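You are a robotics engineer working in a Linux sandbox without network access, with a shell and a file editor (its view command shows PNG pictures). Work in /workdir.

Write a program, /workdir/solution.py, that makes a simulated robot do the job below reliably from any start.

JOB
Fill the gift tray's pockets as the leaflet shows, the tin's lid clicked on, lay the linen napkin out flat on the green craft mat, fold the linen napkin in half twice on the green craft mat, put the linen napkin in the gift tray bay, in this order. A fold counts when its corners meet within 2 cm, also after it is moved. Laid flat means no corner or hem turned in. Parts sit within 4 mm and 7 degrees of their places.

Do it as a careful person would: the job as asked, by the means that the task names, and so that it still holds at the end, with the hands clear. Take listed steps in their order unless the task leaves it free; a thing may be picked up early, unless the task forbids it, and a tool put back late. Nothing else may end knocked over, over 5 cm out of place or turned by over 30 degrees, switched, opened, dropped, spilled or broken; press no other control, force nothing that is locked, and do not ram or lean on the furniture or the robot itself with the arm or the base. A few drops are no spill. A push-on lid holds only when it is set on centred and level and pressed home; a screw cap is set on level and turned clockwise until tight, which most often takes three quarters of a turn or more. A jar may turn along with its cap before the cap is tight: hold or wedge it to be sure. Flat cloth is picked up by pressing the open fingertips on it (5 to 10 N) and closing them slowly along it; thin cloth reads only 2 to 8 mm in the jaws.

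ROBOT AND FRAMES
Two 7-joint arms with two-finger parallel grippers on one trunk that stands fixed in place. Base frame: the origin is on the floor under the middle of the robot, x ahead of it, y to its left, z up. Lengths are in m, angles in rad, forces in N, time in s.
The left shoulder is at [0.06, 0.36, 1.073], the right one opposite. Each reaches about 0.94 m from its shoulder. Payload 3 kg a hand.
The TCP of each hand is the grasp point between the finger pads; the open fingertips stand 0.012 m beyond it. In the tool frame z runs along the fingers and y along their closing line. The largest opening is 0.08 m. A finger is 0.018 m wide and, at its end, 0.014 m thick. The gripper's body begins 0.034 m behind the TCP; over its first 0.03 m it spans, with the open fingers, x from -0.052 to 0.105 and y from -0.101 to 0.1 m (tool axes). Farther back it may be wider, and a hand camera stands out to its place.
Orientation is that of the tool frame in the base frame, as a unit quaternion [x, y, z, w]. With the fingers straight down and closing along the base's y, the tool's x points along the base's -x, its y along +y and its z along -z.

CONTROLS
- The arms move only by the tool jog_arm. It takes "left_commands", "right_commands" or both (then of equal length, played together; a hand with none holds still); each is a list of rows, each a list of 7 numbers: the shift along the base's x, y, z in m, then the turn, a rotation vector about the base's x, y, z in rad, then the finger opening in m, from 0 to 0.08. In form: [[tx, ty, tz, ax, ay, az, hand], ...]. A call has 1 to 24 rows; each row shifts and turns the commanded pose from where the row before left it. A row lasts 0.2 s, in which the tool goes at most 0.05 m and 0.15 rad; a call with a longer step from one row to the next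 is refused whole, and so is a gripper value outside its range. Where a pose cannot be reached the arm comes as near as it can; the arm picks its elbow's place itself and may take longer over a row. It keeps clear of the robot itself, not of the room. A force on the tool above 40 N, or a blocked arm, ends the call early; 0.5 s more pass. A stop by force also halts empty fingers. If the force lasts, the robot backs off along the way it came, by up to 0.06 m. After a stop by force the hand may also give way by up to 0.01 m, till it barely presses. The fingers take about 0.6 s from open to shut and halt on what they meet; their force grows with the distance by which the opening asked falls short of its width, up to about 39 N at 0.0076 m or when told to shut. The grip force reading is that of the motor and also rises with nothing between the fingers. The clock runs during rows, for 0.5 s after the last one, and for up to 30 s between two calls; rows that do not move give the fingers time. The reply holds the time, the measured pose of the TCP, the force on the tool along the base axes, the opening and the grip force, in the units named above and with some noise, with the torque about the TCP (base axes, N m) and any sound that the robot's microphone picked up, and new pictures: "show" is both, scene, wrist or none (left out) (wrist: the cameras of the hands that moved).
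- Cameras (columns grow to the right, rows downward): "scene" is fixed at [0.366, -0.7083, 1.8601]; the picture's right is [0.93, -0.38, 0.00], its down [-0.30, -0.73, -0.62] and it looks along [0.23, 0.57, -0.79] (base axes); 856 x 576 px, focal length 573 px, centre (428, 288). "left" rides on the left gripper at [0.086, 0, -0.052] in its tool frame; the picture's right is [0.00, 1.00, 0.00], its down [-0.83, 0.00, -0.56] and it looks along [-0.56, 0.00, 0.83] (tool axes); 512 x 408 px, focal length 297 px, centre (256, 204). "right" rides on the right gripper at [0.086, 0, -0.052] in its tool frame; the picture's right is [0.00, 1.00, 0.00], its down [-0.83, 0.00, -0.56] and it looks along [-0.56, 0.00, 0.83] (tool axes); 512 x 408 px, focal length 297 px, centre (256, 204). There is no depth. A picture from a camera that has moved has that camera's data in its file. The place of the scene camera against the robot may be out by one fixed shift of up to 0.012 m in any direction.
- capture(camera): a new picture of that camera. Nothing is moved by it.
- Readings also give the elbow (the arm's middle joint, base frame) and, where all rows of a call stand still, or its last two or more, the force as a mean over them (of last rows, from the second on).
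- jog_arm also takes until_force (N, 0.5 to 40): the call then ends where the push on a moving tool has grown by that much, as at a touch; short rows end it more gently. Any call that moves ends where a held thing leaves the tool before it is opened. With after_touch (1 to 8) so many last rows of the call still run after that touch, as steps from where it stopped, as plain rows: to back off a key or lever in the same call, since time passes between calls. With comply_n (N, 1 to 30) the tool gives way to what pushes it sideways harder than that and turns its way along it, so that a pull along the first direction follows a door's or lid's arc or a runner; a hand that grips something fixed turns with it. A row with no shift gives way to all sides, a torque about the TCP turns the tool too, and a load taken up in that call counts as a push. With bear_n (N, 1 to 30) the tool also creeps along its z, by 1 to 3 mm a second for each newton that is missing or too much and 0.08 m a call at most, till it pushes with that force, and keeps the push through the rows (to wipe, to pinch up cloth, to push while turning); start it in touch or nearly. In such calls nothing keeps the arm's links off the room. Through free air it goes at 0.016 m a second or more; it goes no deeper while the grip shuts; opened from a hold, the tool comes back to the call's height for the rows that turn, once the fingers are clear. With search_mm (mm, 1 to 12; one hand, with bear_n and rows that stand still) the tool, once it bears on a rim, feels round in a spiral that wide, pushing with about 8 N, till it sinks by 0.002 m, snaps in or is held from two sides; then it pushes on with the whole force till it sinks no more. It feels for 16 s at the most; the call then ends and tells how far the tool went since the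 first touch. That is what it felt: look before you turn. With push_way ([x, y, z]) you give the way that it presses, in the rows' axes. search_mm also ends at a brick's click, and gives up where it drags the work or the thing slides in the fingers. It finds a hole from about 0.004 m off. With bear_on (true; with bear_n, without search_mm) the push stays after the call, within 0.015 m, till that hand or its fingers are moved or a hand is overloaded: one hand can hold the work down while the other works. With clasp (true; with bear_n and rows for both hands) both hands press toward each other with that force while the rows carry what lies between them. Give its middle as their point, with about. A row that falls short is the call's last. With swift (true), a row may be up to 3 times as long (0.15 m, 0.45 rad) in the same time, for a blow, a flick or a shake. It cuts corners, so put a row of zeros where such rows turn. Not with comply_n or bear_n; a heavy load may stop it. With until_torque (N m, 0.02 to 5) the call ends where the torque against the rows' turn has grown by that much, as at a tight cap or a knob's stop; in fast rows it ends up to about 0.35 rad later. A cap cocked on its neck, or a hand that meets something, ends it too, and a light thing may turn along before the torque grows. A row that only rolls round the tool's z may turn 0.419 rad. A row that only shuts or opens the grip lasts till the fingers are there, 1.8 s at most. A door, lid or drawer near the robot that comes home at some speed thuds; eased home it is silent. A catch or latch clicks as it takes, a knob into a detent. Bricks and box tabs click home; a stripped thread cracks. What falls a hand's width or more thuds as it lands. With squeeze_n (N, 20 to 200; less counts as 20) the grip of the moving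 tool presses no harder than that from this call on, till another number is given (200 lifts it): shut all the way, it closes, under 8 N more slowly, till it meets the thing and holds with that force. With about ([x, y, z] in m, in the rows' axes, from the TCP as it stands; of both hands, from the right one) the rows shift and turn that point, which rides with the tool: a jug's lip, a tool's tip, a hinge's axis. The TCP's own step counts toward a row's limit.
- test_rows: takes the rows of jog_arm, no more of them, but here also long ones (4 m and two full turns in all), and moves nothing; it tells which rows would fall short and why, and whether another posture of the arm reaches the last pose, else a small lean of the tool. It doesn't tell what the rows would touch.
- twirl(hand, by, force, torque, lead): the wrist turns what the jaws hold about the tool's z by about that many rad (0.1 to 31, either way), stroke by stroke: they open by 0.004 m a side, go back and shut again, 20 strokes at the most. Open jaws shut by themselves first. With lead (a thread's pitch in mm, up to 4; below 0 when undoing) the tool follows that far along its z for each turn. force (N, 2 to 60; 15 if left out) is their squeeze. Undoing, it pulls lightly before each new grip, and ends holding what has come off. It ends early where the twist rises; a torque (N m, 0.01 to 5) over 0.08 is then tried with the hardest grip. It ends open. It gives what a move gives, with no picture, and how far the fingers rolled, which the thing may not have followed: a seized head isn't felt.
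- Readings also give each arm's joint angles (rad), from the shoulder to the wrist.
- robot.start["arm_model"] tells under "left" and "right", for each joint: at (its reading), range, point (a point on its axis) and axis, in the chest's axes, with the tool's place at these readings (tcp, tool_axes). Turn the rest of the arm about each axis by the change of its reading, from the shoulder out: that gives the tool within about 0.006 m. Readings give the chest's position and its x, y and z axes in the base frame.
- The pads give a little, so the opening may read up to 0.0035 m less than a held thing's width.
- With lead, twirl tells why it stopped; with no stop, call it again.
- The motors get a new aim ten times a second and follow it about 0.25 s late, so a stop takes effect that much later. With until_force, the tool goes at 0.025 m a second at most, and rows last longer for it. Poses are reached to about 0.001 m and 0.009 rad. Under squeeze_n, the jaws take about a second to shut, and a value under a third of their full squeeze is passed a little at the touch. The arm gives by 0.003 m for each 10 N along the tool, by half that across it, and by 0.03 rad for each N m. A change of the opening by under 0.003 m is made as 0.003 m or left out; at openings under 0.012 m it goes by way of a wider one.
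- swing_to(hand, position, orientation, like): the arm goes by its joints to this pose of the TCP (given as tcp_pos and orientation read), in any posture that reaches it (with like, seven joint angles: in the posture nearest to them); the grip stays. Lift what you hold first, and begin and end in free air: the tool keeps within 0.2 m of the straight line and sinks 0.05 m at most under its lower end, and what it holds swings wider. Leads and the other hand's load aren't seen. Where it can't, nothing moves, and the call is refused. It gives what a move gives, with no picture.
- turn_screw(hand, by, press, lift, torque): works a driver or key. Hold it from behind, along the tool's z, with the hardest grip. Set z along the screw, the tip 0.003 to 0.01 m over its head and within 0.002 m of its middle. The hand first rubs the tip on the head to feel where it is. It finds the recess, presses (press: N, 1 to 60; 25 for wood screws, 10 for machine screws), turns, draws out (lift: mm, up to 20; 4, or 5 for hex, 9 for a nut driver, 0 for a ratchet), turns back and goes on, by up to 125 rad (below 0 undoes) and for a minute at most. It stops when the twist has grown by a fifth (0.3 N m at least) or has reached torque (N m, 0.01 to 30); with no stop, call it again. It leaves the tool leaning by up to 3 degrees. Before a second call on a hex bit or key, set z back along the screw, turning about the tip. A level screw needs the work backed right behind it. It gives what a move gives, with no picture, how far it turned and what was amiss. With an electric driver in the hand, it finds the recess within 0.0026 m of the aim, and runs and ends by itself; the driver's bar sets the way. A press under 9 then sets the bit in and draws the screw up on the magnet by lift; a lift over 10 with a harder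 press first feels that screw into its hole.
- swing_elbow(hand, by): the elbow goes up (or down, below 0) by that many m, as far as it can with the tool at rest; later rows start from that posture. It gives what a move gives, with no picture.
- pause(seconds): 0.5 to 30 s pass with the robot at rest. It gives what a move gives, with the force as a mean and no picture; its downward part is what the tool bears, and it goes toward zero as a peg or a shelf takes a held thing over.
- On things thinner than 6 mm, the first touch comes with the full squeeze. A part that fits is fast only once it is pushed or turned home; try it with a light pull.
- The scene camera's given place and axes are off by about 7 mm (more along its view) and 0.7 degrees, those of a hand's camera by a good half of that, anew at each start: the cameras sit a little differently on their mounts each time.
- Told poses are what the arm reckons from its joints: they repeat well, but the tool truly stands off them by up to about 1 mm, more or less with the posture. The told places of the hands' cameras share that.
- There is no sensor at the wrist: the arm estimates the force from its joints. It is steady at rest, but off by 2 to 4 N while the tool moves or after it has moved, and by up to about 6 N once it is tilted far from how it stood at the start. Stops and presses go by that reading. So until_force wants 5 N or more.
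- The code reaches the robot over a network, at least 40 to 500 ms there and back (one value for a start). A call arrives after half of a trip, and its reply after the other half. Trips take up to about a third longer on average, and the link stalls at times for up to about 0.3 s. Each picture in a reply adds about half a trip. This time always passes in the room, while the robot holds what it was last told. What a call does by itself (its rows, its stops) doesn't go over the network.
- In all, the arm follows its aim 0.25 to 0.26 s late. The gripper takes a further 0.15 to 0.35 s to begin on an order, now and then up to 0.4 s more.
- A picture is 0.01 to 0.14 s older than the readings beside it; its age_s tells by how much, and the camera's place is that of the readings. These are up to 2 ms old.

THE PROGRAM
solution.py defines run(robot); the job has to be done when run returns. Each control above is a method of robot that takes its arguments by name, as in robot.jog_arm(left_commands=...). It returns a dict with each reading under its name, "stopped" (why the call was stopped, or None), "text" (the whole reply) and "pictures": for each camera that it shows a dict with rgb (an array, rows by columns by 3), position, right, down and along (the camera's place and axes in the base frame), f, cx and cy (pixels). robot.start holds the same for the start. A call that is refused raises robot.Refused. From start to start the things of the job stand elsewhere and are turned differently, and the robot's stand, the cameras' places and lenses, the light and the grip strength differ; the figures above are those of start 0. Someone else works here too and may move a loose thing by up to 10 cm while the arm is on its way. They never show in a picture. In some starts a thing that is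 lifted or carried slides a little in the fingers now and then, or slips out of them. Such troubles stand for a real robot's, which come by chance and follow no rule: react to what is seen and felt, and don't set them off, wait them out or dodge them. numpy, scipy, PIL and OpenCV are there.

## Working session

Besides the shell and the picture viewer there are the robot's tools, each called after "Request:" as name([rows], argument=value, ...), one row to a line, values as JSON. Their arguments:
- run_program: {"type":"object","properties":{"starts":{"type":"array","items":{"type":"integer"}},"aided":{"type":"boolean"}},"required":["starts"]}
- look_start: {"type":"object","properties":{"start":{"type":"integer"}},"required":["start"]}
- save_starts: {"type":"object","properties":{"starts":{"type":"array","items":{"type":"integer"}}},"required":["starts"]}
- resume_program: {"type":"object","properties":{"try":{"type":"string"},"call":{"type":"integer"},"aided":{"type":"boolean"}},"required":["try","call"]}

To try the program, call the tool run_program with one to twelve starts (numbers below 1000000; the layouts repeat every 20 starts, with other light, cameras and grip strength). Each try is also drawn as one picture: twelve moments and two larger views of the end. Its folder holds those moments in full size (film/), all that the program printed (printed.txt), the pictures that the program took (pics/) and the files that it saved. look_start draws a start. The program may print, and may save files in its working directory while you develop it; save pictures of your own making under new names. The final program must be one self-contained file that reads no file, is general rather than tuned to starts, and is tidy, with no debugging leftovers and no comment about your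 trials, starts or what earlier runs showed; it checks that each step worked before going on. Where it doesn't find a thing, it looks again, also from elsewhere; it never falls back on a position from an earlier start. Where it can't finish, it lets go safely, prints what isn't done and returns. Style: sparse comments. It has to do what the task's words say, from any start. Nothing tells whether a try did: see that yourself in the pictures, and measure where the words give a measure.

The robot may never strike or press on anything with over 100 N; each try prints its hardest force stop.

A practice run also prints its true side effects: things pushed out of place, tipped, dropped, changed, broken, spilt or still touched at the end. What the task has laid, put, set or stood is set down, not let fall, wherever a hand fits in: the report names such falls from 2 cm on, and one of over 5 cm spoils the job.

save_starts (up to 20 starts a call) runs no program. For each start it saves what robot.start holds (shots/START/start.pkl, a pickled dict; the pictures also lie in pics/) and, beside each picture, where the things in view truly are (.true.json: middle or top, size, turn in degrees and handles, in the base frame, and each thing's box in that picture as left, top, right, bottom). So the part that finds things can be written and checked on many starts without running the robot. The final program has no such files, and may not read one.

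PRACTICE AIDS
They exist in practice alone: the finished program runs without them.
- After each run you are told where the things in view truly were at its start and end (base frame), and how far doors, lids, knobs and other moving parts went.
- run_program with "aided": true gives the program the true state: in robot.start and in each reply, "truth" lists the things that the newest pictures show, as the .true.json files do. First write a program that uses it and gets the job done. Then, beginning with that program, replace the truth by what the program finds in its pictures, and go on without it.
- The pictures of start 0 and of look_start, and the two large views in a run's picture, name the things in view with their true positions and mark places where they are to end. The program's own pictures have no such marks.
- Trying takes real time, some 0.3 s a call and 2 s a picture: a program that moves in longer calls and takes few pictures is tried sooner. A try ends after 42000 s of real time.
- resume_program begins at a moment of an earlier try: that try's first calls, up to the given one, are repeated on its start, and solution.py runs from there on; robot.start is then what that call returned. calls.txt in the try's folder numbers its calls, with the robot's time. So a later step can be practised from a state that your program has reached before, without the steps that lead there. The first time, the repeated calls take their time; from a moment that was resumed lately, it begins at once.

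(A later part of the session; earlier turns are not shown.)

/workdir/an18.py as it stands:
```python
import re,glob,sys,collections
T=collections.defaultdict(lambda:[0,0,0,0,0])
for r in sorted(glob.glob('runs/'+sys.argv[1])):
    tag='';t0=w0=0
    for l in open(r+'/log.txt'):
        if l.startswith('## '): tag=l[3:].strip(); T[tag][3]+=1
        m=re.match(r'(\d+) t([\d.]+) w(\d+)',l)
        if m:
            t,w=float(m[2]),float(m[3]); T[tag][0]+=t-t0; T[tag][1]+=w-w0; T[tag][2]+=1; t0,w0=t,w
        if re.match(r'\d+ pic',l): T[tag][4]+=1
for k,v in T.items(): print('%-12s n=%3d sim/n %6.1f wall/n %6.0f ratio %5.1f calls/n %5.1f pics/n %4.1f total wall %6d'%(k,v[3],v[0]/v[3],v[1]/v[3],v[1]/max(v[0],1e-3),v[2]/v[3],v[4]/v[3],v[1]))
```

```bash
cd /workdir; cat src/see_air.py src/see_tray.py; nproc; free -g; ls runs | tail -15; cat tools.py z.py lg.sh mock.py
```

```text
# ---------------------------------------------------------------- seeing the napkin hang

PINK = np.array([1.0, -1.5, 0.5])


class Screen:
    """A view redrawn on an upright plane that faces the camera; columns run to the right, rows downward."""
    STEP = 0.001

    def __init__(self, view, top, depth):
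        self.view, self.top = view, np.asarray(top, float)
        self.way = bearing(self.top - view.pos)
        self.axes = np.array([at(-across(heading(self.way)), 0), -UP])
        self.half = int(0.15 / self.STEP)
        cells = np.stack(np.meshgrid(np.arange(2 * self.half + 1), np.arange(depth / self.STEP)), -1)
        pixels = view.project(self.world(cells))
        self.light, self.clear = view.sample(view.light, pixels), view.sample(view.clear, pixels) > 0.99
        red = cv2.GaussianBlur(np.float32(self.light @ PINK), (0, 0), 1.2) - np.quantile(view.light[:200] @ PINK, 0.35)
        sure = biggest(ndimage.binary_opening(self.clear & (red > 0.33), iterations=2))
        faint = ndimage.binary_opening(red > 0.08) & ~grown(sure, 4)
        self.cloth = biggest(self.clear & grown(sure, 60) & ((red > 0.16) | faint | ((red > 0.08) & (red > 0.45 * ndimage.maximum_filter(red, 5)))), sure)

    def world(self, cells):
        return self.top + (np.asarray(cells, float) - [self.half, 0]) * self.STEP @ self.axes

    def cell(self, point):
        ray, normal = point - self.view.pos, at(heading(self.way), 0)
        point = self.view.pos + ray * ((self.top - self.view.pos) @ normal) / (ray @ normal)
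        return self.axes @ (point - self.top) / self.STEP + [self.half, 0]

    def lowest(self):
        """The lowest point of the cloth and the cloth's width 2.5 cm above it, or None."""
        rows, columns = np.nonzero(self.cloth)
        if len(rows) < 400:
            return None
        tip = np.array([columns[rows >= rows.max() - 1].mean(), rows.max()])
        return self.world(tip), self.STEP * np.sum((rows == rows.max() - 25) & (np.abs(columns - tip[0]) < 50))

    def hems(self):
        """The lower edges of the hanging layers, as cells from left to right: they are lit above and shaded or empty below."""
        body = ndimage.binary_fill_holes(ndimage.binary_closing(np.pad(self.cloth, 4, "edge"), iterations=3)[4:-4, 4:-4])
        inside = ndimage.distance_transform_edt(body)
        down, right = np.where(inside > 2.5, np.gradient(cv2.GaussianBlur(self.light[..., 0], (0, 0), 1.1)),
                               np.gradient(cv2.GaussianBlur(np.float32(body), (0, 0), 1.3) / 2))
        edge = (-down > 0.022) & (-down > 0.75 * np.abs(right)) & (down == ndimage.minimum_filter1d(down, 5, 0)) & ~grown(~self.clear, 3)
        labels, count = ndimage.label(grown(edge, 2))
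        hems = []
        for label in range(1, count + 1):
            rows, columns = np.nonzero(edge & (labels == label))
            if np.ptp(columns) >= 9 and -down[rows, columns].min() > 0.045:
                hems.append(np.array([[c, rows[columns == c].min()] for c in np.unique(columns)], float))
        return hems, inside * self.STEP

    def flaps(self):
        """Corners at which a lower edge begins, the likeliest first: place, direction of the edge, depth in the outline."""
        hems, inside = self.hems()
        found = []
        for hem in hems:
            top = int(np.argmin(ndimage.gaussian_filter1d(hem[:, 1], 2, mode="nearest")))
            runs = [hem, hem[::-1]]
            if min(hem[0, 1], hem[-1, 1]) > hem[top, 1] + 4 and 9 < top < len(hem) - 10:
                runs = [hem[top:], hem[top::-1]]
            for run in runs:
                near = run[norm(run - run[0], axis=1) < 26]
                way = unit([1, np.polyfit(*near[len(near) // 6:].T, 1)[0]]) * np.sign(run[-1, 0] - run[0, 0]) if len(near) > 6 else -UP[1:]
                if way[1] > -0.2:
                    tip = run[0] - way
                    found.append((self.world(tip), way @ self.axes, inside[int(run[0, 1]), int(run[0, 0])]))
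        return sorted(found, key=lambda f: -f[0][2] - min(f[2], 0.008))


def crossing(screens, points):
    """The point nearest to the rays through points on the screens, and the worst miss."""
    rays = [(s.view.pos, np.eye(3) - np.outer(*[unit(p - s.view.pos)] * 2)) for s, p in zip(screens, points)]
    point = np.linalg.solve(sum(m for _, m in rays), sum(m @ eye for eye, m in rays))
    return point, max(norm(m @ (point - eye)) for eye, m in rays)


def hanging_tip(screens):
    """The lowest tip of the cloth and the bearing along which it lies, or None."""
    found = [(s, *low) for s in screens if (low := s.lowest())]
    if len(found) < 2:
        return None
    tip, _ = crossing([f[0] for f in found], [f[1] for f in found])
    tip[2] = min(s.view.pos[2] + (p - s.view.pos)[2] * norm((tip - s.view.pos)[:2]) / norm((p - s.view.pos)[:2]) for s, p, _ in found)
    ways, widths = np.array([(bearing(tip - s.view.pos), width) for s, _, width in found]).T
    log("widths", widths * 1000)  #DBG
    planes = np.radians(np.arange(0, 180, 5))
    shown = np.hypot(np.abs(np.sin(ways - planes[:, None])), 0.2)
    size = np.clip(shown @ widths / np.sum(shown ** 2, 1), 0.042, 0.062)
    return tip, planes[np.argmin(norm(shown * size[:, None] - widths, axis=1))]


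def outer_corner(screens):
    """The corner of the outermost flap, the way its lower hem runs and the side on which that lies, or None."""
    best, found = -np.inf, None
    for picks in itertools.product(*[s.flaps()[:3] + [None] for s in screens]):
        used = [(s, *pick) for s, pick in zip(screens, picks) if pick]
        sides = {np.sign(hem @ s.axes[0]) for s, _, hem, _ in used}
        if len(used) < 2 or len(sides) > 1 or max(u[3] for u in used) < 0.004:
            continue
        tip, miss = crossing([u[0] for u in used], [u[1] for u in used])
        score = tip[2] + 0.012 * len(used) - 3 * miss
        if miss < 0.001 * len(used) and norm((tip - screens[0].top)[:2]) < 0.13 and score > best:
            normals = np.array([unit(np.cross(p - s.view.pos, hem)) for s, p, hem, _ in used])
            hems = np.array([at(heading(a) * np.cos(d), -np.sin(d)) for a in np.radians(np.arange(0, 360, 4)) for d in np.radians(np.arange(-8, 41, 2))])
            hems = hems[np.all([hems @ s.axes[0] * (hem @ s.axes[0]) > 0 for s, _, hem, _ in used], 0)]
            best, found = score, (tip, hems[np.argmin(norm(hems @ normals.T, axis=1))], sides.pop())
            log("corner", len(used), round(miss * 1000, 1), tip, np.degrees(bearing(found[1])).round(), found[2], [u[3] for u in used])  #DBG
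    return found


# ---------------------------------------------------------------- seeing the tray and its parts

RIM = 0.768
FLOOR = 0.752
TRAY = np.array([0.113, 0.152])
BAY = np.array([0.0, 0.037])
ROW = -0.1113
DARK, TEAL, PURPLE, RED = np.array([(-1, -1, -1), (-3, 1.5, 1.5), (0, -3, 3), (3, -3, 0)]) / 3
LEVEL = np.array([0.02, 0.02, 0, 0, 0, 0.2])
LOOSE = np.array([0.004, 0.004, 0.004, 0.03, 0.03, 0.05])


def ring(radius, z, xy=(0, 0)):
    return np.array([at(xy + radius * heading(a), z) for a in np.arange(48) * np.pi / 24])


def oblong(half, z, xy=(0, 0)):
    return np.array([at(xy + np.multiply(half, s), z) for s in ((1, 1), (-1, 1), (-1, -1), (1, -1))])


def attitude(pose):
    """A pose is the place of a thing's foot, its tilt about x and y, and its yaw."""
    return Rot.from_rotvec([pose[3], pose[4], 0]) * Rot.from_rotvec([0, 0, pose[5]])


def pose_of(foot, rot):
    axis = rot.apply(UP)
    tilt = unit(np.cross(UP, axis)) * np.arccos(np.clip(axis[2], -1, 1))
    return np.r_[foot, tilt[:2], (Rot.from_rotvec(-tilt) * rot).as_rotvec()[2]]


def placed(pose, points):
    return attitude(pose).apply(points) + pose[:3]


class Contour:
    """One level ring, or the silhouette of several. Its inside has more of the colour than its outside."""

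    def __init__(self, colour, *rings, bevel=0.0, count=48):
        self.colour, self.points = np.float32(colour), np.vstack(rings)
        self.solid, self.bevel, self.count = len(rings) > 1, bevel, count

    def trace(self, view, pose):
        loop = self.points
        if self.solid:
            loop = loop[cv2.convexHull(np.float32(view.project(placed(pose, loop))), returnPoints=False).ravel()]
        loop = np.vstack([loop, loop[:1]])
        path = np.r_[0, np.cumsum(norm(np.diff(loop, axis=0), axis=1))]
        marks = (np.arange(self.count) + 0.5) / self.count * path[-1]
        return [np.stack([np.interp(marks + d, path, c) for c in loop.T], 1) for d in (0, 1e-4)]

    def seek(self, view, pose, span):
        """Points of the contour, its normals there, the edges found along these, and how many points are in view."""
        points, ahead = self.trace(view, pose)
        pixels = view.project(placed(pose, points))
        along = view.project(placed(pose, ahead)) - pixels
        along /= np.maximum(norm(along, axis=1, keepdims=True), 1e-9)
        normal = along[:, ::-1] * [1, -1]
        outer = view.project(placed(pose, points + 0.01 * (points - self.points.mean(0)))) - pixels
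        normal *= np.sign(np.sum(normal * outer, 1, keepdims=True))
        sunk = points + self.bevel * (np.cross(UP, ahead - points) / 1e-4 - 1.25 * UP)
        twin = np.minimum(np.sum((view.project(placed(pose, sunk)) - pixels) * normal, 1, keepdims=True), 0)
        offsets = np.arange(-span, span + 0.1, 0.25)

        def shade(shift):
            places = pixels[:, None] + (offsets + shift)[..., None] * normal[:, None]
            return sum(view.sample(view.light, places + k * along[:, None]) for k in (-1.5, 0, 1.5)) @ self.colour / 3

        step = sum(np.sqrt(np.maximum(shade(shift - 0.7) - shade(shift + 0.7), 0)) for shift in (0, twin)) / 2
        best = np.argmax(step * (1 - 0.15 * (offsets / span) ** 2), axis=1)
        in_view = view.sample(view.clear, pixels[None])[0] > 0.99
        found = in_view & (step[np.arange(self.count), best] > 0.24) & (np.abs(offsets[best]) < span)
        return points[found], normal[found], (pixels + offsets[best, None] * normal)[found], in_view.sum()


def fit(contours, views, pose, slack, spans=(8, 5, 3, 2), mount=None):
    """Moves the pose, and the camera's mount if one is given, till the contours lie on edges. Also tells the share that does."""
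    slack = np.r_[slack, np.repeat([0.003, 0.005], 3) * (mount is not None)]
    first, free = np.r_[pose, np.zeros(6)], np.flatnonzero(slack)
    x = np.r_[pose, np.zeros(6) if mount is None else mount]

    def misses(x):
        if mount is not None:
            for view in views:
                view.correct(x[6:])
        return np.concatenate([np.sum((v.project(placed(x, p)) - edges) * n, 1) for v, p, n, edges, _ in marks if len(p)])

    for span in spans:
        marks = [(view, *contour.seek(view, x, span)) for view in views for contour in contours]
        if sum(len(m[1]) for m in marks) < 10:
            return x, 0.0
        for width in (span / 2, span / 4, 0.5):
            miss = misses(x)
            slopes = np.stack([(misses(x + 1e-3 * slack * (np.arange(12) == i)) - miss) / 1e-3 for i in free], 1)
            weighted = slopes.T / (width ** 2 + miss ** 2)
            x[free] -= slack[free] * np.linalg.solve(weighted @ slopes + np.eye(len(free)), weighted @ miss + (x - first)[free] / slack[free])
    expected = max(sum(m[4] for m in marks), 0.45 * sum(c.count for c in contours))
    allowed = max(1.0, 0.0006 * views[0].f / norm(views[0].pos - x[:3]))
    return x, float(np.sum(np.abs(misses(x)) < allowed) / expected)


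def tints(light):
    return np.stack([light[..., 0] - light[..., 1], light[..., 1] - light[..., 2], light.mean(-1)], -1)


def wooden(view, wood):
    return np.float32(np.all(np.abs(tints(view.light) - wood) < [0.1, 0.11, 0.8], axis=-1))


class Part:
    """Size and looks of a part; heights count from its foot, tints from the bench's wood."""

    def __init__(self, name, half, height, contours, patch, tint, spread, pocket, clear, squeeze=200):
        self.name, self.half, self.height, self.contours = name, np.broadcast_to(half, 2), height, contours
        self.patch, self.tint, self.spread = patch, np.array(tint), np.array(spread)
        self.pocket, self.clear, self.squeeze = np.array([pocket, ROW]), clear, squeeze
        self.round = np.ndim(half) == 0

    def outline(self, z):
        return ring(self.half[0], z)[::3] if self.round else np.vstack([oblong(self.half * [k, 1], z) for k in (1, 0.35)])

    def fit(self, views, pose, slack=LEVEL, spans=(8, 5, 3, 2)):
        x, share = fit(self.contours, views, pose, np.r_[slack[:5], slack[5] * (not self.round)], spans)
        return x[:6], share

    def likeness(self, view, wood):
        return np.float32(np.exp(-np.sum(((tints(view.light) - wood - self.tint) / self.spread) ** 2, -1))) * view.clear

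    def candidates(self, view, wood, zone):
        """The places in the zone where the picture shows most of this part's patch of colour."""
        inner, outer, z = self.patch
        chart = Chart(zone.centre, np.abs(zone.axes).T @ zone.half + 0.05, 0.002)
        radii = chart.step * np.hypot(*np.mgrid[-22:23, -22:23])
        patch, round_it = (inner <= radii) & (radii <= outer), np.abs(radii - max(outer, self.half[0]) - 0.008) < 0.004
        like = chart.draw(view, self.likeness(view, wood), BENCH + z)
        like = like if self.round else ndimage.grey_closing(like, 8)
        score = cv2.filter2D(like, -1, patch / patch.sum() - 0.5 * round_it / round_it.sum())
        score -= 0.4 * cv2.dilate(cv2.blur(like, (4, 4)), np.uint8(round_it))
        score *= cv2.filter2D(chart.draw(view, wooden(view, wood), BENCH + z), -1, round_it / round_it.sum())
        peaks = (score == ndimage.maximum_filter(score, 13)) & (score > 0.03) & zone.holds(chart.xy)
        return sorted(zip(score[peaks], map(tuple, chart.xy[peaks])), reverse=True)[:5]

    def locate(self, views, wood, zone, taken=()):
        """The pose of the part upright on the bench, or None."""
        best, found = 0.0, None
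        for view in views:
            for score, xy in self.candidates(view, wood, zone):
                for yaw in [0.0] if self.round else np.arange(6) * np.pi / 6:
                    pose, share = self.fit([view], [*xy, BENCH, 0, 0, yaw])
                    if share > 0.6 and all(norm(pose[:2] - other[:2]) > 0.02 for other in taken):
                        if len(views) > 1:
                            pose, share = self.fit(views, pose, LEVEL, (3, 2))
                        if share > 0.6 and share + 0.3 * score > best:
                            best, found = share + 0.3 * score, pose
        return found


TIN = Part("tin", 0.026, 0.04, [Contour(TEAL, ring(0.0234, 0.04))],
           (0, 0.022, 0.039), (-0.68, -0.32, -0.25), (0.25, 0.15, 0.7), 0.012, 0.019)
CUP = Part("cup", 0.0265, 0.034, [Contour((0, 0, 1), ring(0.0266, 0.0337)), Contour(DARK, ring(0.0222, 0.033))],
           (0.022, 0.026, 0.034), (-0.12, -0.2, 0.3), (0.14, 0.14, 0.35), 0.0798, 0.0185)
LID = Part("lid", 0.0285, 0.012, [Contour(TEAL, ring(0.0281, 0), ring(0.0282, 0.0116))],
           (0, 0.027, 0.01), (-0.95, -0.3, -0.27), (0.25, 0.15, 0.7), 0.012, 0.002)
CANDLE = Part("candle", 0.022, 0.05, [Contour(PURPLE, ring(0.0193, 0), ring(0.0221, 0.0457))],
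              (0, 0.02, 0.04), (0.12, -0.77, 0), (0.25, 0.3, 0.9), 0.0798, 0.032)
MATCHBOX = Part("matchbox", (0.0265, 0.0075), 0.036, [Contour(RED, oblong((0.0263, 0.0073), 0), oblong((0.0263, 0.0073), 0.0356))],
                (0, 0.02, 0.022), (0.95, -0.12, -0.6), (0.5, 0.25, 0.9), -0.0906, 0.02, 20)
VIAL = Part("vial", 0.0135, 0.062, [Contour((-1, 0, 0), ring(0.0084, 0.047), ring(0.0085, 0.0615), count=36),
                                    Contour((0, -0.5, -0.5), ring(0.013, 0.034), ring(0.0128, 0.04), count=24)],
            (0, 0.008, 0.06), (-0.12, -0.26, -0.95), (0.22, 0.17, 0.45), -0.0477, 0.022)
PARTS = TIN, CUP, LID, CANDLE, MATCHBOX, VIAL
POCKETS = [Contour(DARK, oblong((0.1063, 0.1086), 0, BAY), count=96),
           Contour(DARK, oblong((0.0104, 0.0292), 0, MATCHBOX.pocket), bevel=0.002, count=32),
           Contour(DARK, ring(0.0163, 0, VIAL.pocket), bevel=0.002, count=24),
           Contour(DARK, ring(0.0287, 0, TIN.pocket), bevel=0.002, count=36),
           Contour(DARK, ring(0.0292, 0, CUP.pocket), bevel=0.002, count=36)]


def locate_tray(view, before=None):
    """The pose of the tray's rim, or None."""
    chart = Chart(view.on_plane(view.centre, RIM), 0.5, 0.004)
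    red, yellow, light = np.moveaxis(tints(view.light), -1, 0)
    bench = np.quantile(np.r_[0.2, red[(yellow > 0.2) & (red > 0.05) & (light > 4.2)]], 0.3)
    brown = np.float32(np.interp(red - bench, (0.02, 0.13, 0.3, 0.4), (-0.1, 0.14, 0.14, -0.1)))
    brown = chart.draw(view, brown * view.clear, RIM)
    patch, guesses = Chart((0, 0), 0.22, chart.step), [] if before is None else [(1.0, *before[:2], before[5])]
    for yaw in np.radians(np.arange(-90, 90, 5)):
        box = Frame((0, 0), yaw, TRAY)
        inside, round_it = box.holds(patch.xy), box.holds(patch.xy, -0.02) & ~box.holds(patch.xy)
        score = cv2.filter2D(brown, -1, inside / inside.sum() - round_it / round_it.sum(), borderType=cv2.BORDER_CONSTANT)
        guesses.append((score.max(), *chart.xy.reshape(-1, 2)[score.argmax()], yaw))
    for _, x, y, yaw in sorted(guesses, reverse=True)[:16]:
        pose, share = max((fit(POCKETS, [view], [x, y, RIM, 0, 0, yaw + turn], LEVEL, (10, 7, 5, 3, 2)) for turn in (0, np.pi)), key=lambda f: f[1])
        if share > 0.55:
            return pose[:6]
    return None
2
               total        used        free      shared  buff/cache   available
Mem:               3           0           3           0           0           3
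Swap:              0           0           0
039_start30
039_start31
039_start33
039_start34
040_start28
041_start28
042_start28
043_start28
044_start28
045_start28
046_start28
047_start28
048_start28
049_start28
050_start28
import json,glob,os,sys,pickle,cv2,numpy as np
from mont import mont
np.set_printoptions(precision=4,suppress=True,linewidth=200)
def loadpic(png):
    p=json.load(open(png[:-4]+'.json')); p['rgb']=cv2.imread(png)[:,:,::-1].copy(); p['file']=png; return p
def pics(run):
    files=sorted([f for f in glob.glob(run+'/pics/*.png') if not os.path.basename(f).startswith('000_')],key=lambda f:int(os.path.basename(f).split('_')[0]))
    meta=[json.loads(l) for l in open(run+'/pics.jsonl')] if os.path.exists(run+'/pics.jsonl') else []
    files=files[len(files)-len(meta):] if meta else files
    return [dict(m,file=f) for f,m in zip(files,meta)]
def load(mods):
    g={}
    src=''.join(open(f'/workdir/src/{m}.py').read() for m in mods)
    g.update(log=lambda *a:None,tag=lambda s:None,dump=lambda *a,**k:None)
    exec(compile(src,'src','exec'),g); return g
def sheet(runs,tags,out,cols=None,scale=0.5,cams=('left','right')):
    F=[];L=[]
    for r in runs:
        for p in pics(r):
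            if p['cam'] in cams and (tags is None or any(p['tag']==t or (t.endswith('*') and p['tag'].startswith(t[:-1])) for t in tags)):
                F.append(p['file']);L.append(f"{r.split('start')[-1]} {p['tag']} #{p['call']}{p['cam'][0]}")
    mont(F,out,cols or 6,scale,L)
if __name__=='__main__':
    runs=sorted(sum([glob.glob('runs/'+x) for x in sys.argv[1].split(',')],[]),key=lambda r:(r.split('_')[0],int(''.join(c for c in r.split('start')[-1].split('_')[0] if c.isdigit()) or 0)))
    sheet(runs,None if sys.argv[2]=='all' else sys.argv[2].split(','),'v/a.png',int(sys.argv[3]),float(sys.argv[4]))
import sys
from tools import *
r=sorted(glob.glob('runs/*'))[-1] if len(sys.argv)<2 else sorted(glob.glob('runs/'+sys.argv[1]))[-1]
P=[p for p in pics(r) if p['tag'] in ('F2','o2','V')]
ims=[]
for p in P:
    im=cv2.imread(p['file'])
    im=im[48:408,136:376] if p['tag']=='F2' else im[20:380,76:436]
    im=cv2.resize(cv2.convertScaleAbs(im,alpha=1.8 if p['tag']!='o2' else 1.3),None,fx=1.25,fy=1.25,interpolation=cv2.INTER_CUBIC)
    cv2.putText(im,'%s #%d %s'%(p['tag'],p['call'],p['cam']),(4,18),0,0.6,(255,255,0),2); ims.append(im)
cv2.imwrite('v/a.png',np.hstack(ims))
#!/bin/bash
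sed -E 's/ q\[[^]]*\]//g; s/\{.seconds.: 0.5\}//; s/stops so far: [0-9]+, the hardest at [0-9]+ N//; s/hand out of reach, approached as far as the arm can/OOR/; s/ w[0-9]+ jog//' "$@" | cut -c1-${W:-200}
import sys,os,pickle,json,numpy as np,cv2
from scipy.spatial.transform import Rotation as Rot
class Mock:
    class Refused(Exception): pass
    def __init__(s,k,g):
        s.start=pickle.load(open(f'/workdir/shots/{k}/start.pkl','rb')); s.g=g
        T={}
        for c in('scene','left','right'):
            for t in json.load(open(f'/workdir/shots/{k}/pics/000_{c}.true.json'))['things']: T[t['name']]=t
        s.T=T; T['linen napkin']['lies_open']=1; s.start['truth']=list(T.values()); s.M=np.array(T['green craft mat']['top'][:2])
        s.st={k:v for k,v in s.start.items() if k not in('pictures','arm_model')}; s.st['text']=''
        s.yaw={h:0.0 for h in('left','right')}; s.said=set(); s.C=False; s.pl=None
    def rep(s): return dict(s.st,pictures={},stopped=None)
    def jog_arm(s,**a):
        for h in('left','right'):
            rows=a.get(h+'_commands')
            if rows is None: continue
            assert 1<=len(rows)<=24
            for r in rows:
                m=3 if a.get('swift') else 1
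                assert np.linalg.norm(r[:3])<=0.05*m+1e-9 and np.linalg.norm(r[3:6])<=0.15*m+1e-9 and 0<=r[6]<=0.08,r
                p=np.array(s.st[h+'_tcp_pos'])+r[:3]; R=Rot.from_rotvec(r[3:6])*Rot.from_quat(s.st[h+'_orientation'])
                s.st[h+'_tcp_pos']=p.tolist(); s.st[h+'_orientation']=R.as_quat().tolist(); s.st[h+'_grip_width']=max(r[6],0.002)
                y=R.apply([0,1,0]); s.yaw[h]+=s.g['wrap'](np.arctan2(y[1],y[0])-np.pi/2-s.yaw[h])
                q=list(s.st[h+'_joint angles']); q[6]=(s.yaw[h]-s.g['radial'](h,p))*(1 if h=='left' else -1); s.st[h+'_joint angles']=q
                d=s.g['stretch'](h,p,R)
                if h=='right' and p[2]<0.78: s.last=p[:2]
                if (not 0.24<d<0.705 or (not -3.64<q[6]<2.07 and R.apply([0,0,1])[2]<-0.8)) and (s.g['TAG'][0],h) not in s.said: s.said.add((s.g['TAG'][0],h)); print('  !',s.g['TAG'][0],h,p.round(3),round(d,3),round(q[6],2))
        W=[np.array(s.st[h+'_tcp_pos'])-0.19*Rot.from_quat(s.st[h+'_orientation']).apply([0,0,1]) for h in('left','right')]
        if np.linalg.norm(W[0]-W[1])<0.248: print('  ! wrists',s.g['TAG'][0],np.linalg.norm(W[0]-W[1]))
        s.st['t']+=0.5+0.2*len(rows or a.get('left_commands')); return s.rep()
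    def pause(s,**a): return s.rep()
    def capture(s,camera):
        R=Rot.from_quat(s.st[camera+'_orientation']); pos=np.array(s.st[camera+'_tcp_pos'])+R.apply([0.086,0,-0.052])
        p=dict(position=pos,right=R.apply([0,1,0]),down=R.apply([-0.829,0,-0.559]),along=R.apply([-0.559,0,0.829]),f=297.,cx=256,cy=204,rgb=np.zeros((408,512,3),np.uint8))
        v=s.g['View'](p); xy=v.on_plane(np.stack(np.meshgrid(np.arange(512),np.arange(408)),-1),0.743)[...,:2]
        im=p['rgb']; im[:]=(180,150,110); im[(np.abs(xy-s.M)<[0.265,0.29]).all(-1)]=(60,90,75)
        g=s.g; t=g['TAG'][0]; H=g['heading']; nap=g['NAP'][0]
        if t.startswith('tip') or t=='B':
            h='left' if t in('B','tip right') else 'right'; A=np.array(s.st[h+'_tcp_pos']); side=s.side; im[:]=(190,185,175)
            u=np.linspace(0,1,61); phi=s.yaw[h]+np.pi-side*3.7+side*u*7.5
            P=A+np.c_[(0.06-0.03*u)[:,None]*H(phi).T,-np.interp(u,[0,.3,.42,.5,.58,.7,1],[.275,.33,.38,.44,.38,.34,.32])]
            for i in sorted(range(60),key=lambda i:((pos-P[i])[:2]@H(phi[i])>0,-i)):
                out=(pos-P[i])[:2]@H(phi[i])>0; k=(1-0.9*u[i]) if out else 0.3
                cv2.fillConvexPoly(im,np.int32(v.project([A,P[i],P[i+1]])*16),tuple(np.array([170,80,55])*max(k,.3)),cv2.LINE_AA,4)
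            s.T['linen napkin']['top_z']=0.75; s.T['linen napkin']['own_corners']=np.array([A,P[0],P[30],P[60]]).tolist(); cv2.imwrite('last.png',im[...,::-1])
        else:
            sq=np.array([[0,0],[1,0],[1,1],[0,1.]]); W=nap.place.world if nap.place else None
            poly=(s.M+[0.02,-0.5]+sq*0.15 if t in('mat','o0','refind') else W([.05,.02]+sq*[.165,.335]) if t=='o1' else W([.0,.003]+sq*[.335,.165])+g['into_reach'](W([.167,.019])) if t in('o1b','X')
                  else W([.08,.1]+sq*.165) if t=='o2' else s.M+[-0.2-0.03*(not s.C),-0.52]+sq*0.167 if t=='o3' else s.M+[0.04,-0.28]+sq*0.167 if t=='o2b' else s.pl.world(sq*.331+[0.002,0.002]-(g['ROUND'][0]==1)*sq[:,::-1]*[0.02,0]) if s.pl else W(sq*.331+[0.002,0.002]-sq[:,::-1]*[0.02,0]))
            m=np.ones(xy.shape[:2],bool); c=poly.mean(0)
            for a,b in zip(poly,np.roll(poly,-1,0)):
                n=np.array([a[1]-b[1],b[0]-a[0]]); m&=((xy-a)@n)*((c-a)@n)>0
            im[m]=(140,68,48)
        return dict(s.rep(),pictures={camera:p})
if __name__=='__main__':
    src=open('/workdir/solution.py').read(); os.chdir('/workdir/mockdir')
    for k in map(int,sys.argv[1:]):
        g={}; exec(compile(src,'solution','exec'),g); g['NAP']=[]; g['ROUND']=[0]; t0=g['tag']; g['tag']=lambda t,g=g,t0=t0:(t0(t),g['ROUND'].__setitem__(0,g['ROUND'][0]+(t=='o')))
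        init=g['Napkin'].__init__
        def ini(self,*a,init=init,g=g): init(self,*a); g['NAP'].append(self)
        g['Napkin'].__init__=ini
        m=Mock(k,g); m.side=[-1,1][k%2]; m.T['linen napkin'].setdefault('own_corners',np.zeros((4,3)).tolist())
        g['Packer'].prepare=lambda self,m=m:(setattr(self,'rim',np.r_[m.M+[-0.12,-0.48],0.768,0,0,0]),setattr(self,'brown',0.37)); g['Packer'].fill=lambda self:None
        g['Packer'].refind_tray=lambda self:None; g['V']['again']=0; sm=g['Napkin'].smooth; sh=g['Napkin'].shove
        g['Napkin'].smooth=lambda self,a,p,d,m=m,sm=sm,g=g:(sm(self,a,p,d),setattr(m,'pl',g['Frame'](p-0.1675,0,(0,0))))
        g['Napkin'].shove=lambda self,*a,m=m,sh=sh,g=g:(sh(self,*a),setattr(m,'C',g['TAG'][0]=='C'))
        print('start',k); g['run'](m); print(' t',round(m.st['t']))
```

```bash
cd /workdir; ls runs/049_start28 runs/039_start28; for r in 047 048 049 050; do echo == $r; cat runs/${r}_start28/printed.txt | cut -c1-260; done; python3 an18.py 2>/dev/null | tail -15
```

```text
runs/039_start28:
calls.txt
film.png
log.txt
pics.jsonl
printed.txt
solution.py

runs/049_start28:
calls.txt
film
film.png
log.txt
pics
pics.jsonl
printed.txt
solution.py
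== 047
tent [[146, 44, 1], [139, 44, 1], [-140, 42, 1], [-140, 47, 3]] w 0.075 0.0042 F 0.5 0.8
take [[131, 54, 1], [126, 50, 1], [-126, 49, 1], [-126, 55, 3]] w 0.0031 0.0042 F 0.4 0.9
width 0.1274113417243536 {'left': 0.0, 'right': np.float64(0.014900000000000024)} [-2.4  2.2 -0.9] [-1.5 -0.5 -0.4]
hang [[6, 14, -159], [6, 7, -162], [-10, 5, -166], [-15, 15, -156]] w 0.0031 0.0042 F -1.8 1.0
down [[132, 34, -24], [129, 26, -24], [127, 26, -24], [111, 30, -24]] w 0.0031 0.0042 F 9.3 0.7
o2:21+ [[7, 5, 0], [4, -3, 0], [2, -3, 0], [-14, 1, 0]] [171, 171, 169, 167] 6 [1, 0, 1, 1]
== 048
tent [[145, 41, 1], [138, 41, 1], [-142, 43, 1], [-142, 48, 3]] w 0.075 0.0036 F 0.4 0.6
take [[132, 49, 1], [128, 47, 1], [-128, 50, 1], [-127, 56, 3]] w 0.0031 0.0036 F 1.1 0.8
width 0.1249490296080766 {'left': 0.0, 'right': np.float64(0.016199999999999992)} [-2.6  2.4 -1.3] [-1.3 -0.7 -0.1]
hang [[3, 3, -159], [2, -1, -163], [-9, -2, -167], [-15, 6, -157]] w 0.0031 0.0036 F -1.1 0.4
down [[132, 32, -25], [129, 26, -25], [129, 27, -25], [111, 28, -25]] w 0.0031 0.0036 F 7.0 0.5
o2:21+ [[6, 4, 0], [4, -3, 0], [3, -1, 0], [-15, 0, 0]] [170, 171, 169, 168] 5 [1, 1, 1, 1]
== 049
tent [[145, 46, 1], [138, 46, 1], [-140, 43, 1], [-141, 48, 3]] w 0.075 0.0042 F 2.1 -1.0
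take [[133, 53, 1], [127, 52, 1], [-125, 52, 1], [-124, 58, 3]] w 0.0031 0.0042 F 0.1 -1.1
width 0.12536706106469916 {'left': 0.0, 'right': np.float64(0.015300000000000091)} [-4.   2.8 -0.8] [-0.8 -0.7  0.8]
hang [[9, 16, -156], [7, 11, -157], [-7, 9, -163], [-11, 17, -155]] w 0.0031 0.0042 F -0.6 -0.4
down [[27, 18, -151], [18, 14, -151], [15, 14, -151], [2, 20, -151]] w 0.0031 0.0042 F 2.2 -0.9
down [[108, 26, -92], [101, 17, -92], [103, 15, -92], [89, 20, -92]] w 0.0031 0.0042 F -0.5 -0.1
down [[131, 31, -56], [131, 22, -56], [134, 19, -56], [120, 24, -56]] w 0.0031 0.0042 F 0.5 -0.6
down [[138, 35, -40], [138, 26, -40], [141, 23, -40], [128, 27, -40]] w 0.0031 0.0042 F 2.9 -0.1
o2:13+ [[2, 7, 0], [2, -2, 0], [5, -5, 0], [-8, 0, 0]] [173, 173, 170, 166] 6 [2, 1, 2, 1]
== 050
tent [[141, 43, 1], [134, 44, 1], [-133, 40, 1], [-133, 45, 3]] w 0.075 0.0045 F 1.0 0.8
take [[129, 48, 1], [122, 48, 1], [-120, 46, 1], [-120, 52, 3]] w 0.0031 0.0045 F 2.0 0.7
width 0.11853075550252772 {'left': 0.0, 'right': np.float64(0.02310000000000001)} [-3.4  2.2 -0.5] [-0.2 -0.5 -0.7]
hang [[5, 14, -151], [4, 11, -152], [-7, 11, -157], [-10, 17, -148]] w 0.0031 0.0045 F -0.6 1.1
down [[133, 33, -39], [137, 24, -39], [135, 25, -39], [120, 29, -39]] w 0.0031 0.0042 F 2.7 -1.2
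o2:17+ [[2, 5, 0], [6, -4, 0], [4, -3, 0], [-11, 1, 0]] [170, 172, 170, 171] 5 [1, 1, 5, 1]
```

```bash
cd /workdir; for r in runs/039_start*; do echo == $r; grep -h -E "^GAPS" $r/log.txt | cut -c1-150; done; ls runs/050_start28/*.* ; cat runs/050_start28/*.json 2>/dev/null | head -c 1500
```

```text
== runs/039_start20
== runs/039_start21
== runs/039_start23
GAPS o1 32 True [[7, -172, -1], [-15, -148, -1], [1, 160, -1], [5, 160, 4]] 18
GAPS o1b 32 True [[171, 4, -1], [148, -19, -1], [-160, 6, -1], [-160, 10, 3]] 15
GAPS o2 76 False [[25, 43, 3], [19, -33, 7], [-14, -15, -4], [-32, 4, -4]] 34
== runs/039_start24
GAPS o1 7 True [[3, -170, -1], [1, -166, -1], [-5, 169, -1], [1, 167, 3]] 14
GAPS o1b 6 True [[169, -5, -1], [165, -6, -1], [-168, 3, -1], [-166, 8, 3]] 12
GAPS o2 43 False [[-2, 11, 1], [-2, 9, 0], [16, -27, 0], [-11, 7, 0]] 25
GAPS o2b 42 False [[-3, 11, 1], [-3, 8, 0], [17, -25, 0], [-12, 6, 0]] 27
GAPS o3 32 False [[-10, -4, 2], [-12, -4, 1], [20, -9, -1], [0, 16, -1]] 30
== runs/039_start25
== runs/039_start26
GAPS o1 8 True [[3, -170, 0], [4, 167, 1], [-4, 169, -1], [-1, -166, -1]] 15
GAPS o1b 7 True [[170, -4, 0], [-166, 9, 1], [-168, 2, -1], [165, -8, -1]] 12
GAPS o2 69 False [[6, 35, 6], [-28, 6, -2], [-15, -18, -2], [36, -21, -2]] 28
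GAPS o1 9 True [[0, -164, -4], [-5, 166, 2], [4, 167, 3], [1, -169, -1]] 13
GAPS o1b 7 True [[163, -7, -4], [-165, 3, 1], [-166, 10, 3], [169, -6, -1]] 10
GAPS o2 15 True [[1, -1, 1], [-1, -3, -2], [-6, 6, -2], [6, -3, 4]] 16
GAPS o2b 15 True [[2, 0, 1], [-1, -2, -2], [-5, 6, -2], [6, -3, 4]] 16
GAPS o3 16 False [[2, -3, 0], [0, 0, -3], [-5, 6, -3], [5, -5, 4]] 19
== runs/039_start28
GAPS o1 6 True [[3, -170, -1], [1, -164, -1], [-5, 167, -1], [1, 167, 1]] 14
GAPS o1b 7 True [[169, -5, -1], [162, -6, -1], [-166, 3, -1], [-166, 9, 1]] 13
GAPS o2 75 False [[-2, 32, 0], [31, -36, 0], [-21, -23, 0], [-9, 26, 0]] 41
GAPS o1 6 True [[0, 169, 0], [-2, -165, 0], [0, -171, 2], [2, 166, 0]] 6
GAPS o1b 6 True [[-168, 7, 0], [164, -9, 0], [170, -7, 2], [-165, 9, 0]] 6
GAPS o2 112 False [[-47, -34, 0], [49, -55, 0], [4, 49, 2], [-5, 40, 0]] 43
== runs/039_start29
== runs/039_start30
== runs/039_start31
== runs/039_start33
GAPS o1 6 True [[3, -170, 1], [1, 167, 0], [-5, 168, 0], [2, -164, 0]] 15
GAPS o1b 6 True [[169, 1, 1], [-166, 3, 0], [-167, -3, 0], [163, 0, 0]] 5
GAPS o2 29 False [[6, 1, 2], [-19, 5, -1], [4, -1, -1], [9, -4, 1]] 23
GAPS o2b 28 True [[7, 0, 2], [-18, 6, -1], [4, -1, -1], [8, -5, 1]] 23
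GAPS o3 28 False [[7, -5, 1], [-16, 11, -1], [3, -1, -2], [8, -6, 0]] 22
== runs/039_start34
runs/050_start28/calls.txt
runs/050_start28/film.png
runs/050_start28/log.txt
runs/050_start28/pics.jsonl
runs/050_start28/printed.txt
runs/050_start28/solution.py
```

```bash
cd /workdir; for r in runs/039_start* runs/038_start*; do echo "== $r: $(cat $r/printed.txt | tr '\n' ' ' | cut -c1-330)"; done; cat an18.py; grep -h "^SHAPE o1" runs/03[5-9]*/log.txt | cut -c1-150
```

```text
== runs/039_start20: Traceback (most recent call last):   File "solution.py", line 1756, in run     try: f(robot)          ~^^^^^^^   File "solution.py", line 1775, in run     k = which(robot); i = ORDER.index(k); V.update(fill=i % 4 == 2, b2=[0.051, 0.08][i % 2], lenient=dict(o1=25, o2=50, o3=60), wall=4700, again=3500); log(V)                     
== runs/039_start21: Traceback (most recent call last):   File "solution.py", line 1756, in run     try: f(robot)          ~^^^^^^^   File "solution.py", line 1775, in run     k = which(robot); i = ORDER.index(k); V.update(fill=i % 4 == 2, b2=[0.051, 0.08][i % 2], lenient=dict(o1=25, o2=50, o3=60), wall=4700, again=3500); log(V)                     
== runs/039_start23: | .b22b22b22=50 | ...b18=90 =100 =100 =100 =100 =100 =100 =100 o1:32+ o2:76- | .b18=98 =100 =100 =100 END o wall 
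== runs/039_start24: | .b18=97 =100 o1:7+ o2:43- o2b:42- C C o3:32- DONE@2303 | ..!tip left fell short; | .b0b0WALL 
== runs/039_start25: Traceback (most recent call last):   File "solution.py", line 1756, in run     try: f(robot)          ~^^^^^^^   File "solution.py", line 1775, in run     k = which(robot); i = ORDER.index(k); V.update(fill=i % 4 == 2, b2=[0.051, 0.08][i % 2], lenient=dict(o1=25, o2=50, o3=60), wall=4700, again=3500); log(V)                     
== runs/039_start26: | .b18=99 =99 o1:8+ o2:69- | .b18=95 =95 =95 | .comb b18=95 | .b16=97 =98 o1:9+ o2:15+ C o3:16- DONE@5148 
== runs/039_start28: | .b17=97 =98 o1:6+ o2:75- | .b17=99 =100 o1:6+ o2:112- | .b20=46 | WALL 
== runs/039_start29: Traceback (most recent call last):   File "solution.py", line 1756, in run     try: f(robot)          ~^^^^^^^   File "solution.py", line 1775, in run     k = which(robot); i = ORDER.index(k); V.update(fill=i % 4 == 2, b2=[0.051, 0.08][i % 2], lenient=dict(o1=25, o2=50, o3=60), wall=4700, again=3500); log(V)                     
== runs/039_start30: Traceback (most recent call last):   File "solution.py", line 1756, in run     try: f(robot)          ~^^^^^^^   File "solution.py", line 1775, in run     k = which(robot); i = ORDER.index(k); V.update(fill=i % 4 == 2, b2=[0.051, 0.08][i % 2], lenient=dict(o1=25, o2=50, o3=60), wall=4700, again=3500); log(V)                     
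== runs/039_start31: Traceback (most recent call last):   File "solution.py", line 1756, in run     try: f(robot)          ~^^^^^^^   File "solution.py", line 1775, in run     k = which(robot); i = ORDER.index(k); V.update(fill=i % 4 == 2, b2=[0.051, 0.08][i % 2], lenient=dict(o1=25, o2=50, o3=60), wall=4700, again=3500); log(V)                     
== runs/039_start33: | .b17=98 =100 o1:6+ o2:29- C o3:28- DONE@2102 | ..b17=55 | .b23b17=72 END o wall 
== runs/039_start34: Traceback (most recent call last):   File "solution.py", line 1756, in run     try: f(robot)          ~^^^^^^^   File "solution.py", line 1775, in run     k = which(robot); i = ORDER.index(k); V.update(fill=i % 4 == 2, b2=[0.051, 0.08][i % 2], lenient=dict(o1=25, o2=50, o3=60), wall=4700, again=3500); log(V)                     
== runs/038_start0: | .=37 =37 | .=28 =28 | ...=93 =100 o1:21- END o1 wall 
== runs/038_start1: | ..=99 =99 o1:41- | !grab stopped in row 3 (left hand): the held t; | .=92 =89 | .=92 =90 =90 END o wall 
== runs/038_start10: | .=53 | .=61 | ...=49 =49 END o wall 
== runs/038_start11: | .=97 =99 =99 o1:8+ o2:25- | ...!B corner came free; END B wall 
== runs/038_start13: ! tin en the fingers; ~tin ~matchbox ~matchbox ~matchbox ~matchbox ~vial filled | .=98 =100 o1:7- | .=93 =93 =93 =93 | .=33 | .=97 =97 =96 =96 =96 END o wall 
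== runs/038_start14: | .=97 =99 o1:37- | .=100 =100 o1:39- | ...=98 =97 !S3 stopped in row 7 (left hand): the force ; END S3 wall 
== runs/038_start3: | .=44 =44 | ...!B corner came free; | .=86 =94 =98 =98 =98 END o wall 
== runs/038_start4: ! cup  cup has moved; filled | ...=98 =100 o1:24- | .=41 =41 | .=73 END o wall 
== runs/038_start5: filled | ...=96 =100 o1:29- | .!lay stopped in row 14 (left hand): the force; | ...=49 END o wall 
== runs/038_start6: | .=46 | ...=44 | ..=49 END o wall 
== runs/038_start8: | .=97 =99 o1:39- | .=35 | ...!B corner came free; END B wall 
== runs/038_start9: | ..=97 =98 o1:7- | .=55 | .=98 =99 o1:17- END o1 wall 
import re,glob,sys,collections
T=collections.defaultdict(lambda:[0,0,0,0,0])
for r in sorted(glob.glob('runs/'+sys.argv[1])):
    tag='';t0=w0=0
    for l in open(r+'/log.txt'):
        if l.startswith('## '): tag=l[3:].strip(); T[tag][3]+=1
        m=re.match(r'(\d+) t([\d.]+) w(\d+)',l)
        if m:
            t,w=float(m[2]),float(m[3]); T[tag][0]+=t-t0; T[tag][1]+=w-w0; T[tag][2]+=1; t0,w0=t,w
        if re.match(r'\d+ pic',l): T[tag][4]+=1
for k,v in T.items(): print('%-12s n=%3d sim/n %6.1f wall/n %6.0f ratio %5.1f calls/n %5.1f pics/n %4.1f total wall %6d'%(k,v[3],v[0]/v[3],v[1]/v[3],v[1]/max(v[0],1e-3),v[2]/v[3],v[4]/v[3],v[1]))
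SHAPE o1 [334, 169, 343, 162] skew -7 dent 9.6 blunt [2, 6, 11, 2] area 0.498 at [53, 15] open 0.51 true [346, 0, 335, 21] 11 z [1, 1, 3, 1] top 17
SHAPE o1 [336, 150, 351, 166] skew -2 dent 13.9 blunt [1, 11, 17, 1] area 0.483 at [91, 10] open 0.5 true [352, 0, 337, 41] 16 z [2, 2, 1, 1] top 17
SHAPE o1 [336, 167, 333, 166] skew 0 dent 4.7 blunt [1, 1, 1, 1] area 0.499 at [53, 12] open 0.51 true [332, 9, 335, 6] 3 z [4, 5, 6, 1] top 15
SHAPE o1b [168, 337, 169, 333] skew 0 dent 5.5 blunt [2, 1, 1, 2] area 0.505 at [0, 58] open 0.51 true [6, 331, 8, 334] -3 z [1, 4, 5, 6] top 13
SHAPE o1 [338, 153, 333, 153] skew 10 dent 3.2 blunt [4, 1, 2, 5] area 0.456 at [109, 10] open 0.47 true [334, 0, 334, 5] 0 z [5, 5, 1, 1] top 18
SHAPE o1 [336, 171, 346, 165] skew 12 dent 15.9 blunt [3, 18, 2, 2] area 0.508 at [103, 11] open 0.52 true [351, 37, 333, 0] -19 z [1, 1, 1, 1] top 17
SHAPE o1 [335, 171, 354, 164] skew 8 dent 20.4 blunt [2, 23, 4, 2] area 0.510 at [105, 10] open 0.53 true [356, 39, 334, 0] -23 z [1, 1, 1, 1] top 17
SHAPE o1 [333, 172, 350, 154] skew 5 dent 14.6 blunt [5, 17, 5, 5] area 0.490 at [52, 13] open 0.5 true [348, 24, 333, 0] -15 z [1, 1, 1, 1] top 23
SHAPE o1 [333, 161, 347, 169] skew 14 dent 14.9 blunt [2, 17, 2, 4] area 0.496 at [91, 12] open 0.5 true [349, 30, 329, 0] -20 z [1, 1, 1, 1] top 29
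SHAPE o1 [334, 171, 351, 165] skew 11 dent 17.2 blunt [3, 26, 3, 2] area 0.508 at [63, 11] open 0.53 true [354, 0, 354, 0] 0 z [2, 2, 1, 1] top 17
SHAPE o1 [336, 173, 337, 149] skew -8 dent 3.8 blunt [4, 1, 4, 1] area 0.483 at [73, 12] open 0.51 true [332, 7, 336, 5] 4 z [4, 7, 2, 1] top 22
SHAPE o1 [333, 161, 337, 169] skew 10 dent 6.9 blunt [9, 6, 4, 2] area 0.489 at [81, 12] open 0.49 true [334, 6, 338, 0] 4 z [1, 1, 3, 3] top 18
SHAPE o1 [339, 170, 331, 167] skew -5 dent 6.9 blunt [2, 5, 1, 1] area 0.502 at [51, 5] open 0.49 true [332, 0, 332, 6] 0 z [1, 1, 6, 1] top 18
SHAPE o1b [169, 338, 169, 330] skew 4 dent 4.5 blunt [0, 2, 3, 2] area 0.502 at [-26, -26] open 0.51 true [6, 331, 0, 331] 0 z [1, 1, 1, 5] top 15
SHAPE o1 [336, 167, 338, 168] skew -1 dent 2.9 blunt [1, 2, 3, 2] area 0.503 at [50, 10] open 0.5 true [339, 0, 337, 7] 2 z [1, 1, 5, 1] top 14
SHAPE o1b [168, 337, 169, 335] skew 1 dent 2.6 blunt [1, 1, 2, 3] area 0.504 at [0, 58] open 0.51 true [7, 337, 0, 335] -2 z [1, 1, 1, 5] top 12
SHAPE o1 [337, 169, 339, 166] skew -5 dent 3.4 blunt [3, 2, 4, 2] area 0.504 at [78, 11] open 0.5 true [335, 6, 337, 8] 6 z [1, 2, 3, 1] top 15
SHAPE o1b [168, 340, 169, 337] skew 7 dent 3.5 blunt [1, 2, 1, 5] area 0.507 at [1, 59] open 0.52 true [8, 338, 0, 336] -2 z [1, 2, 2, 3] top 12
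SHAPE o1 [332, 167, 338, 170] skew -1 dent 3.6 blunt [2, 2, 2, 1] area 0.504 at [78, 14] open 0.5 true [335, 0, 336, 9] -1 z [4, 4, 8, 7] top 13
SHAPE o1b [167, 333, 170, 335] skew 1 dent 1.9 blunt [1, 1, 3, 1] area 0.502 at [0, 61] open 0.51 true [7, 334, 0, 335] 1 z [6, 4, 4, 8] top 10
SHAPE o1 [337, 166, 336, 167] skew -1 dent 4.1 blunt [1, 1, 2, 1] area 0.501 at [51, 11] open 0.5 true [337, 0, 337, 6] 0 z [1, 1, 3, 1] top 14
SHAPE o1b [170, 336, 169, 334] skew 1 dent 3.3 blunt [1, 1, 2, 2] area 0.505 at [1, 57] open 0.51 true [6, 335, 0, 335] 0 z [1, 1, 1, 3] top 13
SHAPE o1 [338, 169, 338, 169] skew 0 dent 2.7 blunt [2, 2, 4, 0] area 0.508 at [47, 11] open 0.52 true [340, 0, 340, 0] 0 z [3, 3, 1, 1] top 6
SHAPE o1b [168, 336, 168, 336] skew 1 dent 2.1 blunt [1, 2, 2, 4] area 0.504 at [1, 63] open 0.52 true [0, 338, 0, 338] 0 z [1, 3, 3, 1] top 6
SHAPE o1 [336, 168, 336, 166] skew -1 dent 4.2 blunt [2, 2, 3, 1] area 0.499 at [97, 9] open 0.52 true [338, 0, 337, 6] 1 z [2, 2, 1, 1] top 15
SHAPE o1b [168, 337, 167, 333] skew 0 dent 2.6 blunt [1, 3, 1, 3] area 0.499 at [2, 7] open 0.49 true [6, 336, 0, 335] -1 z [1, 2, 2, 1] top 5
```

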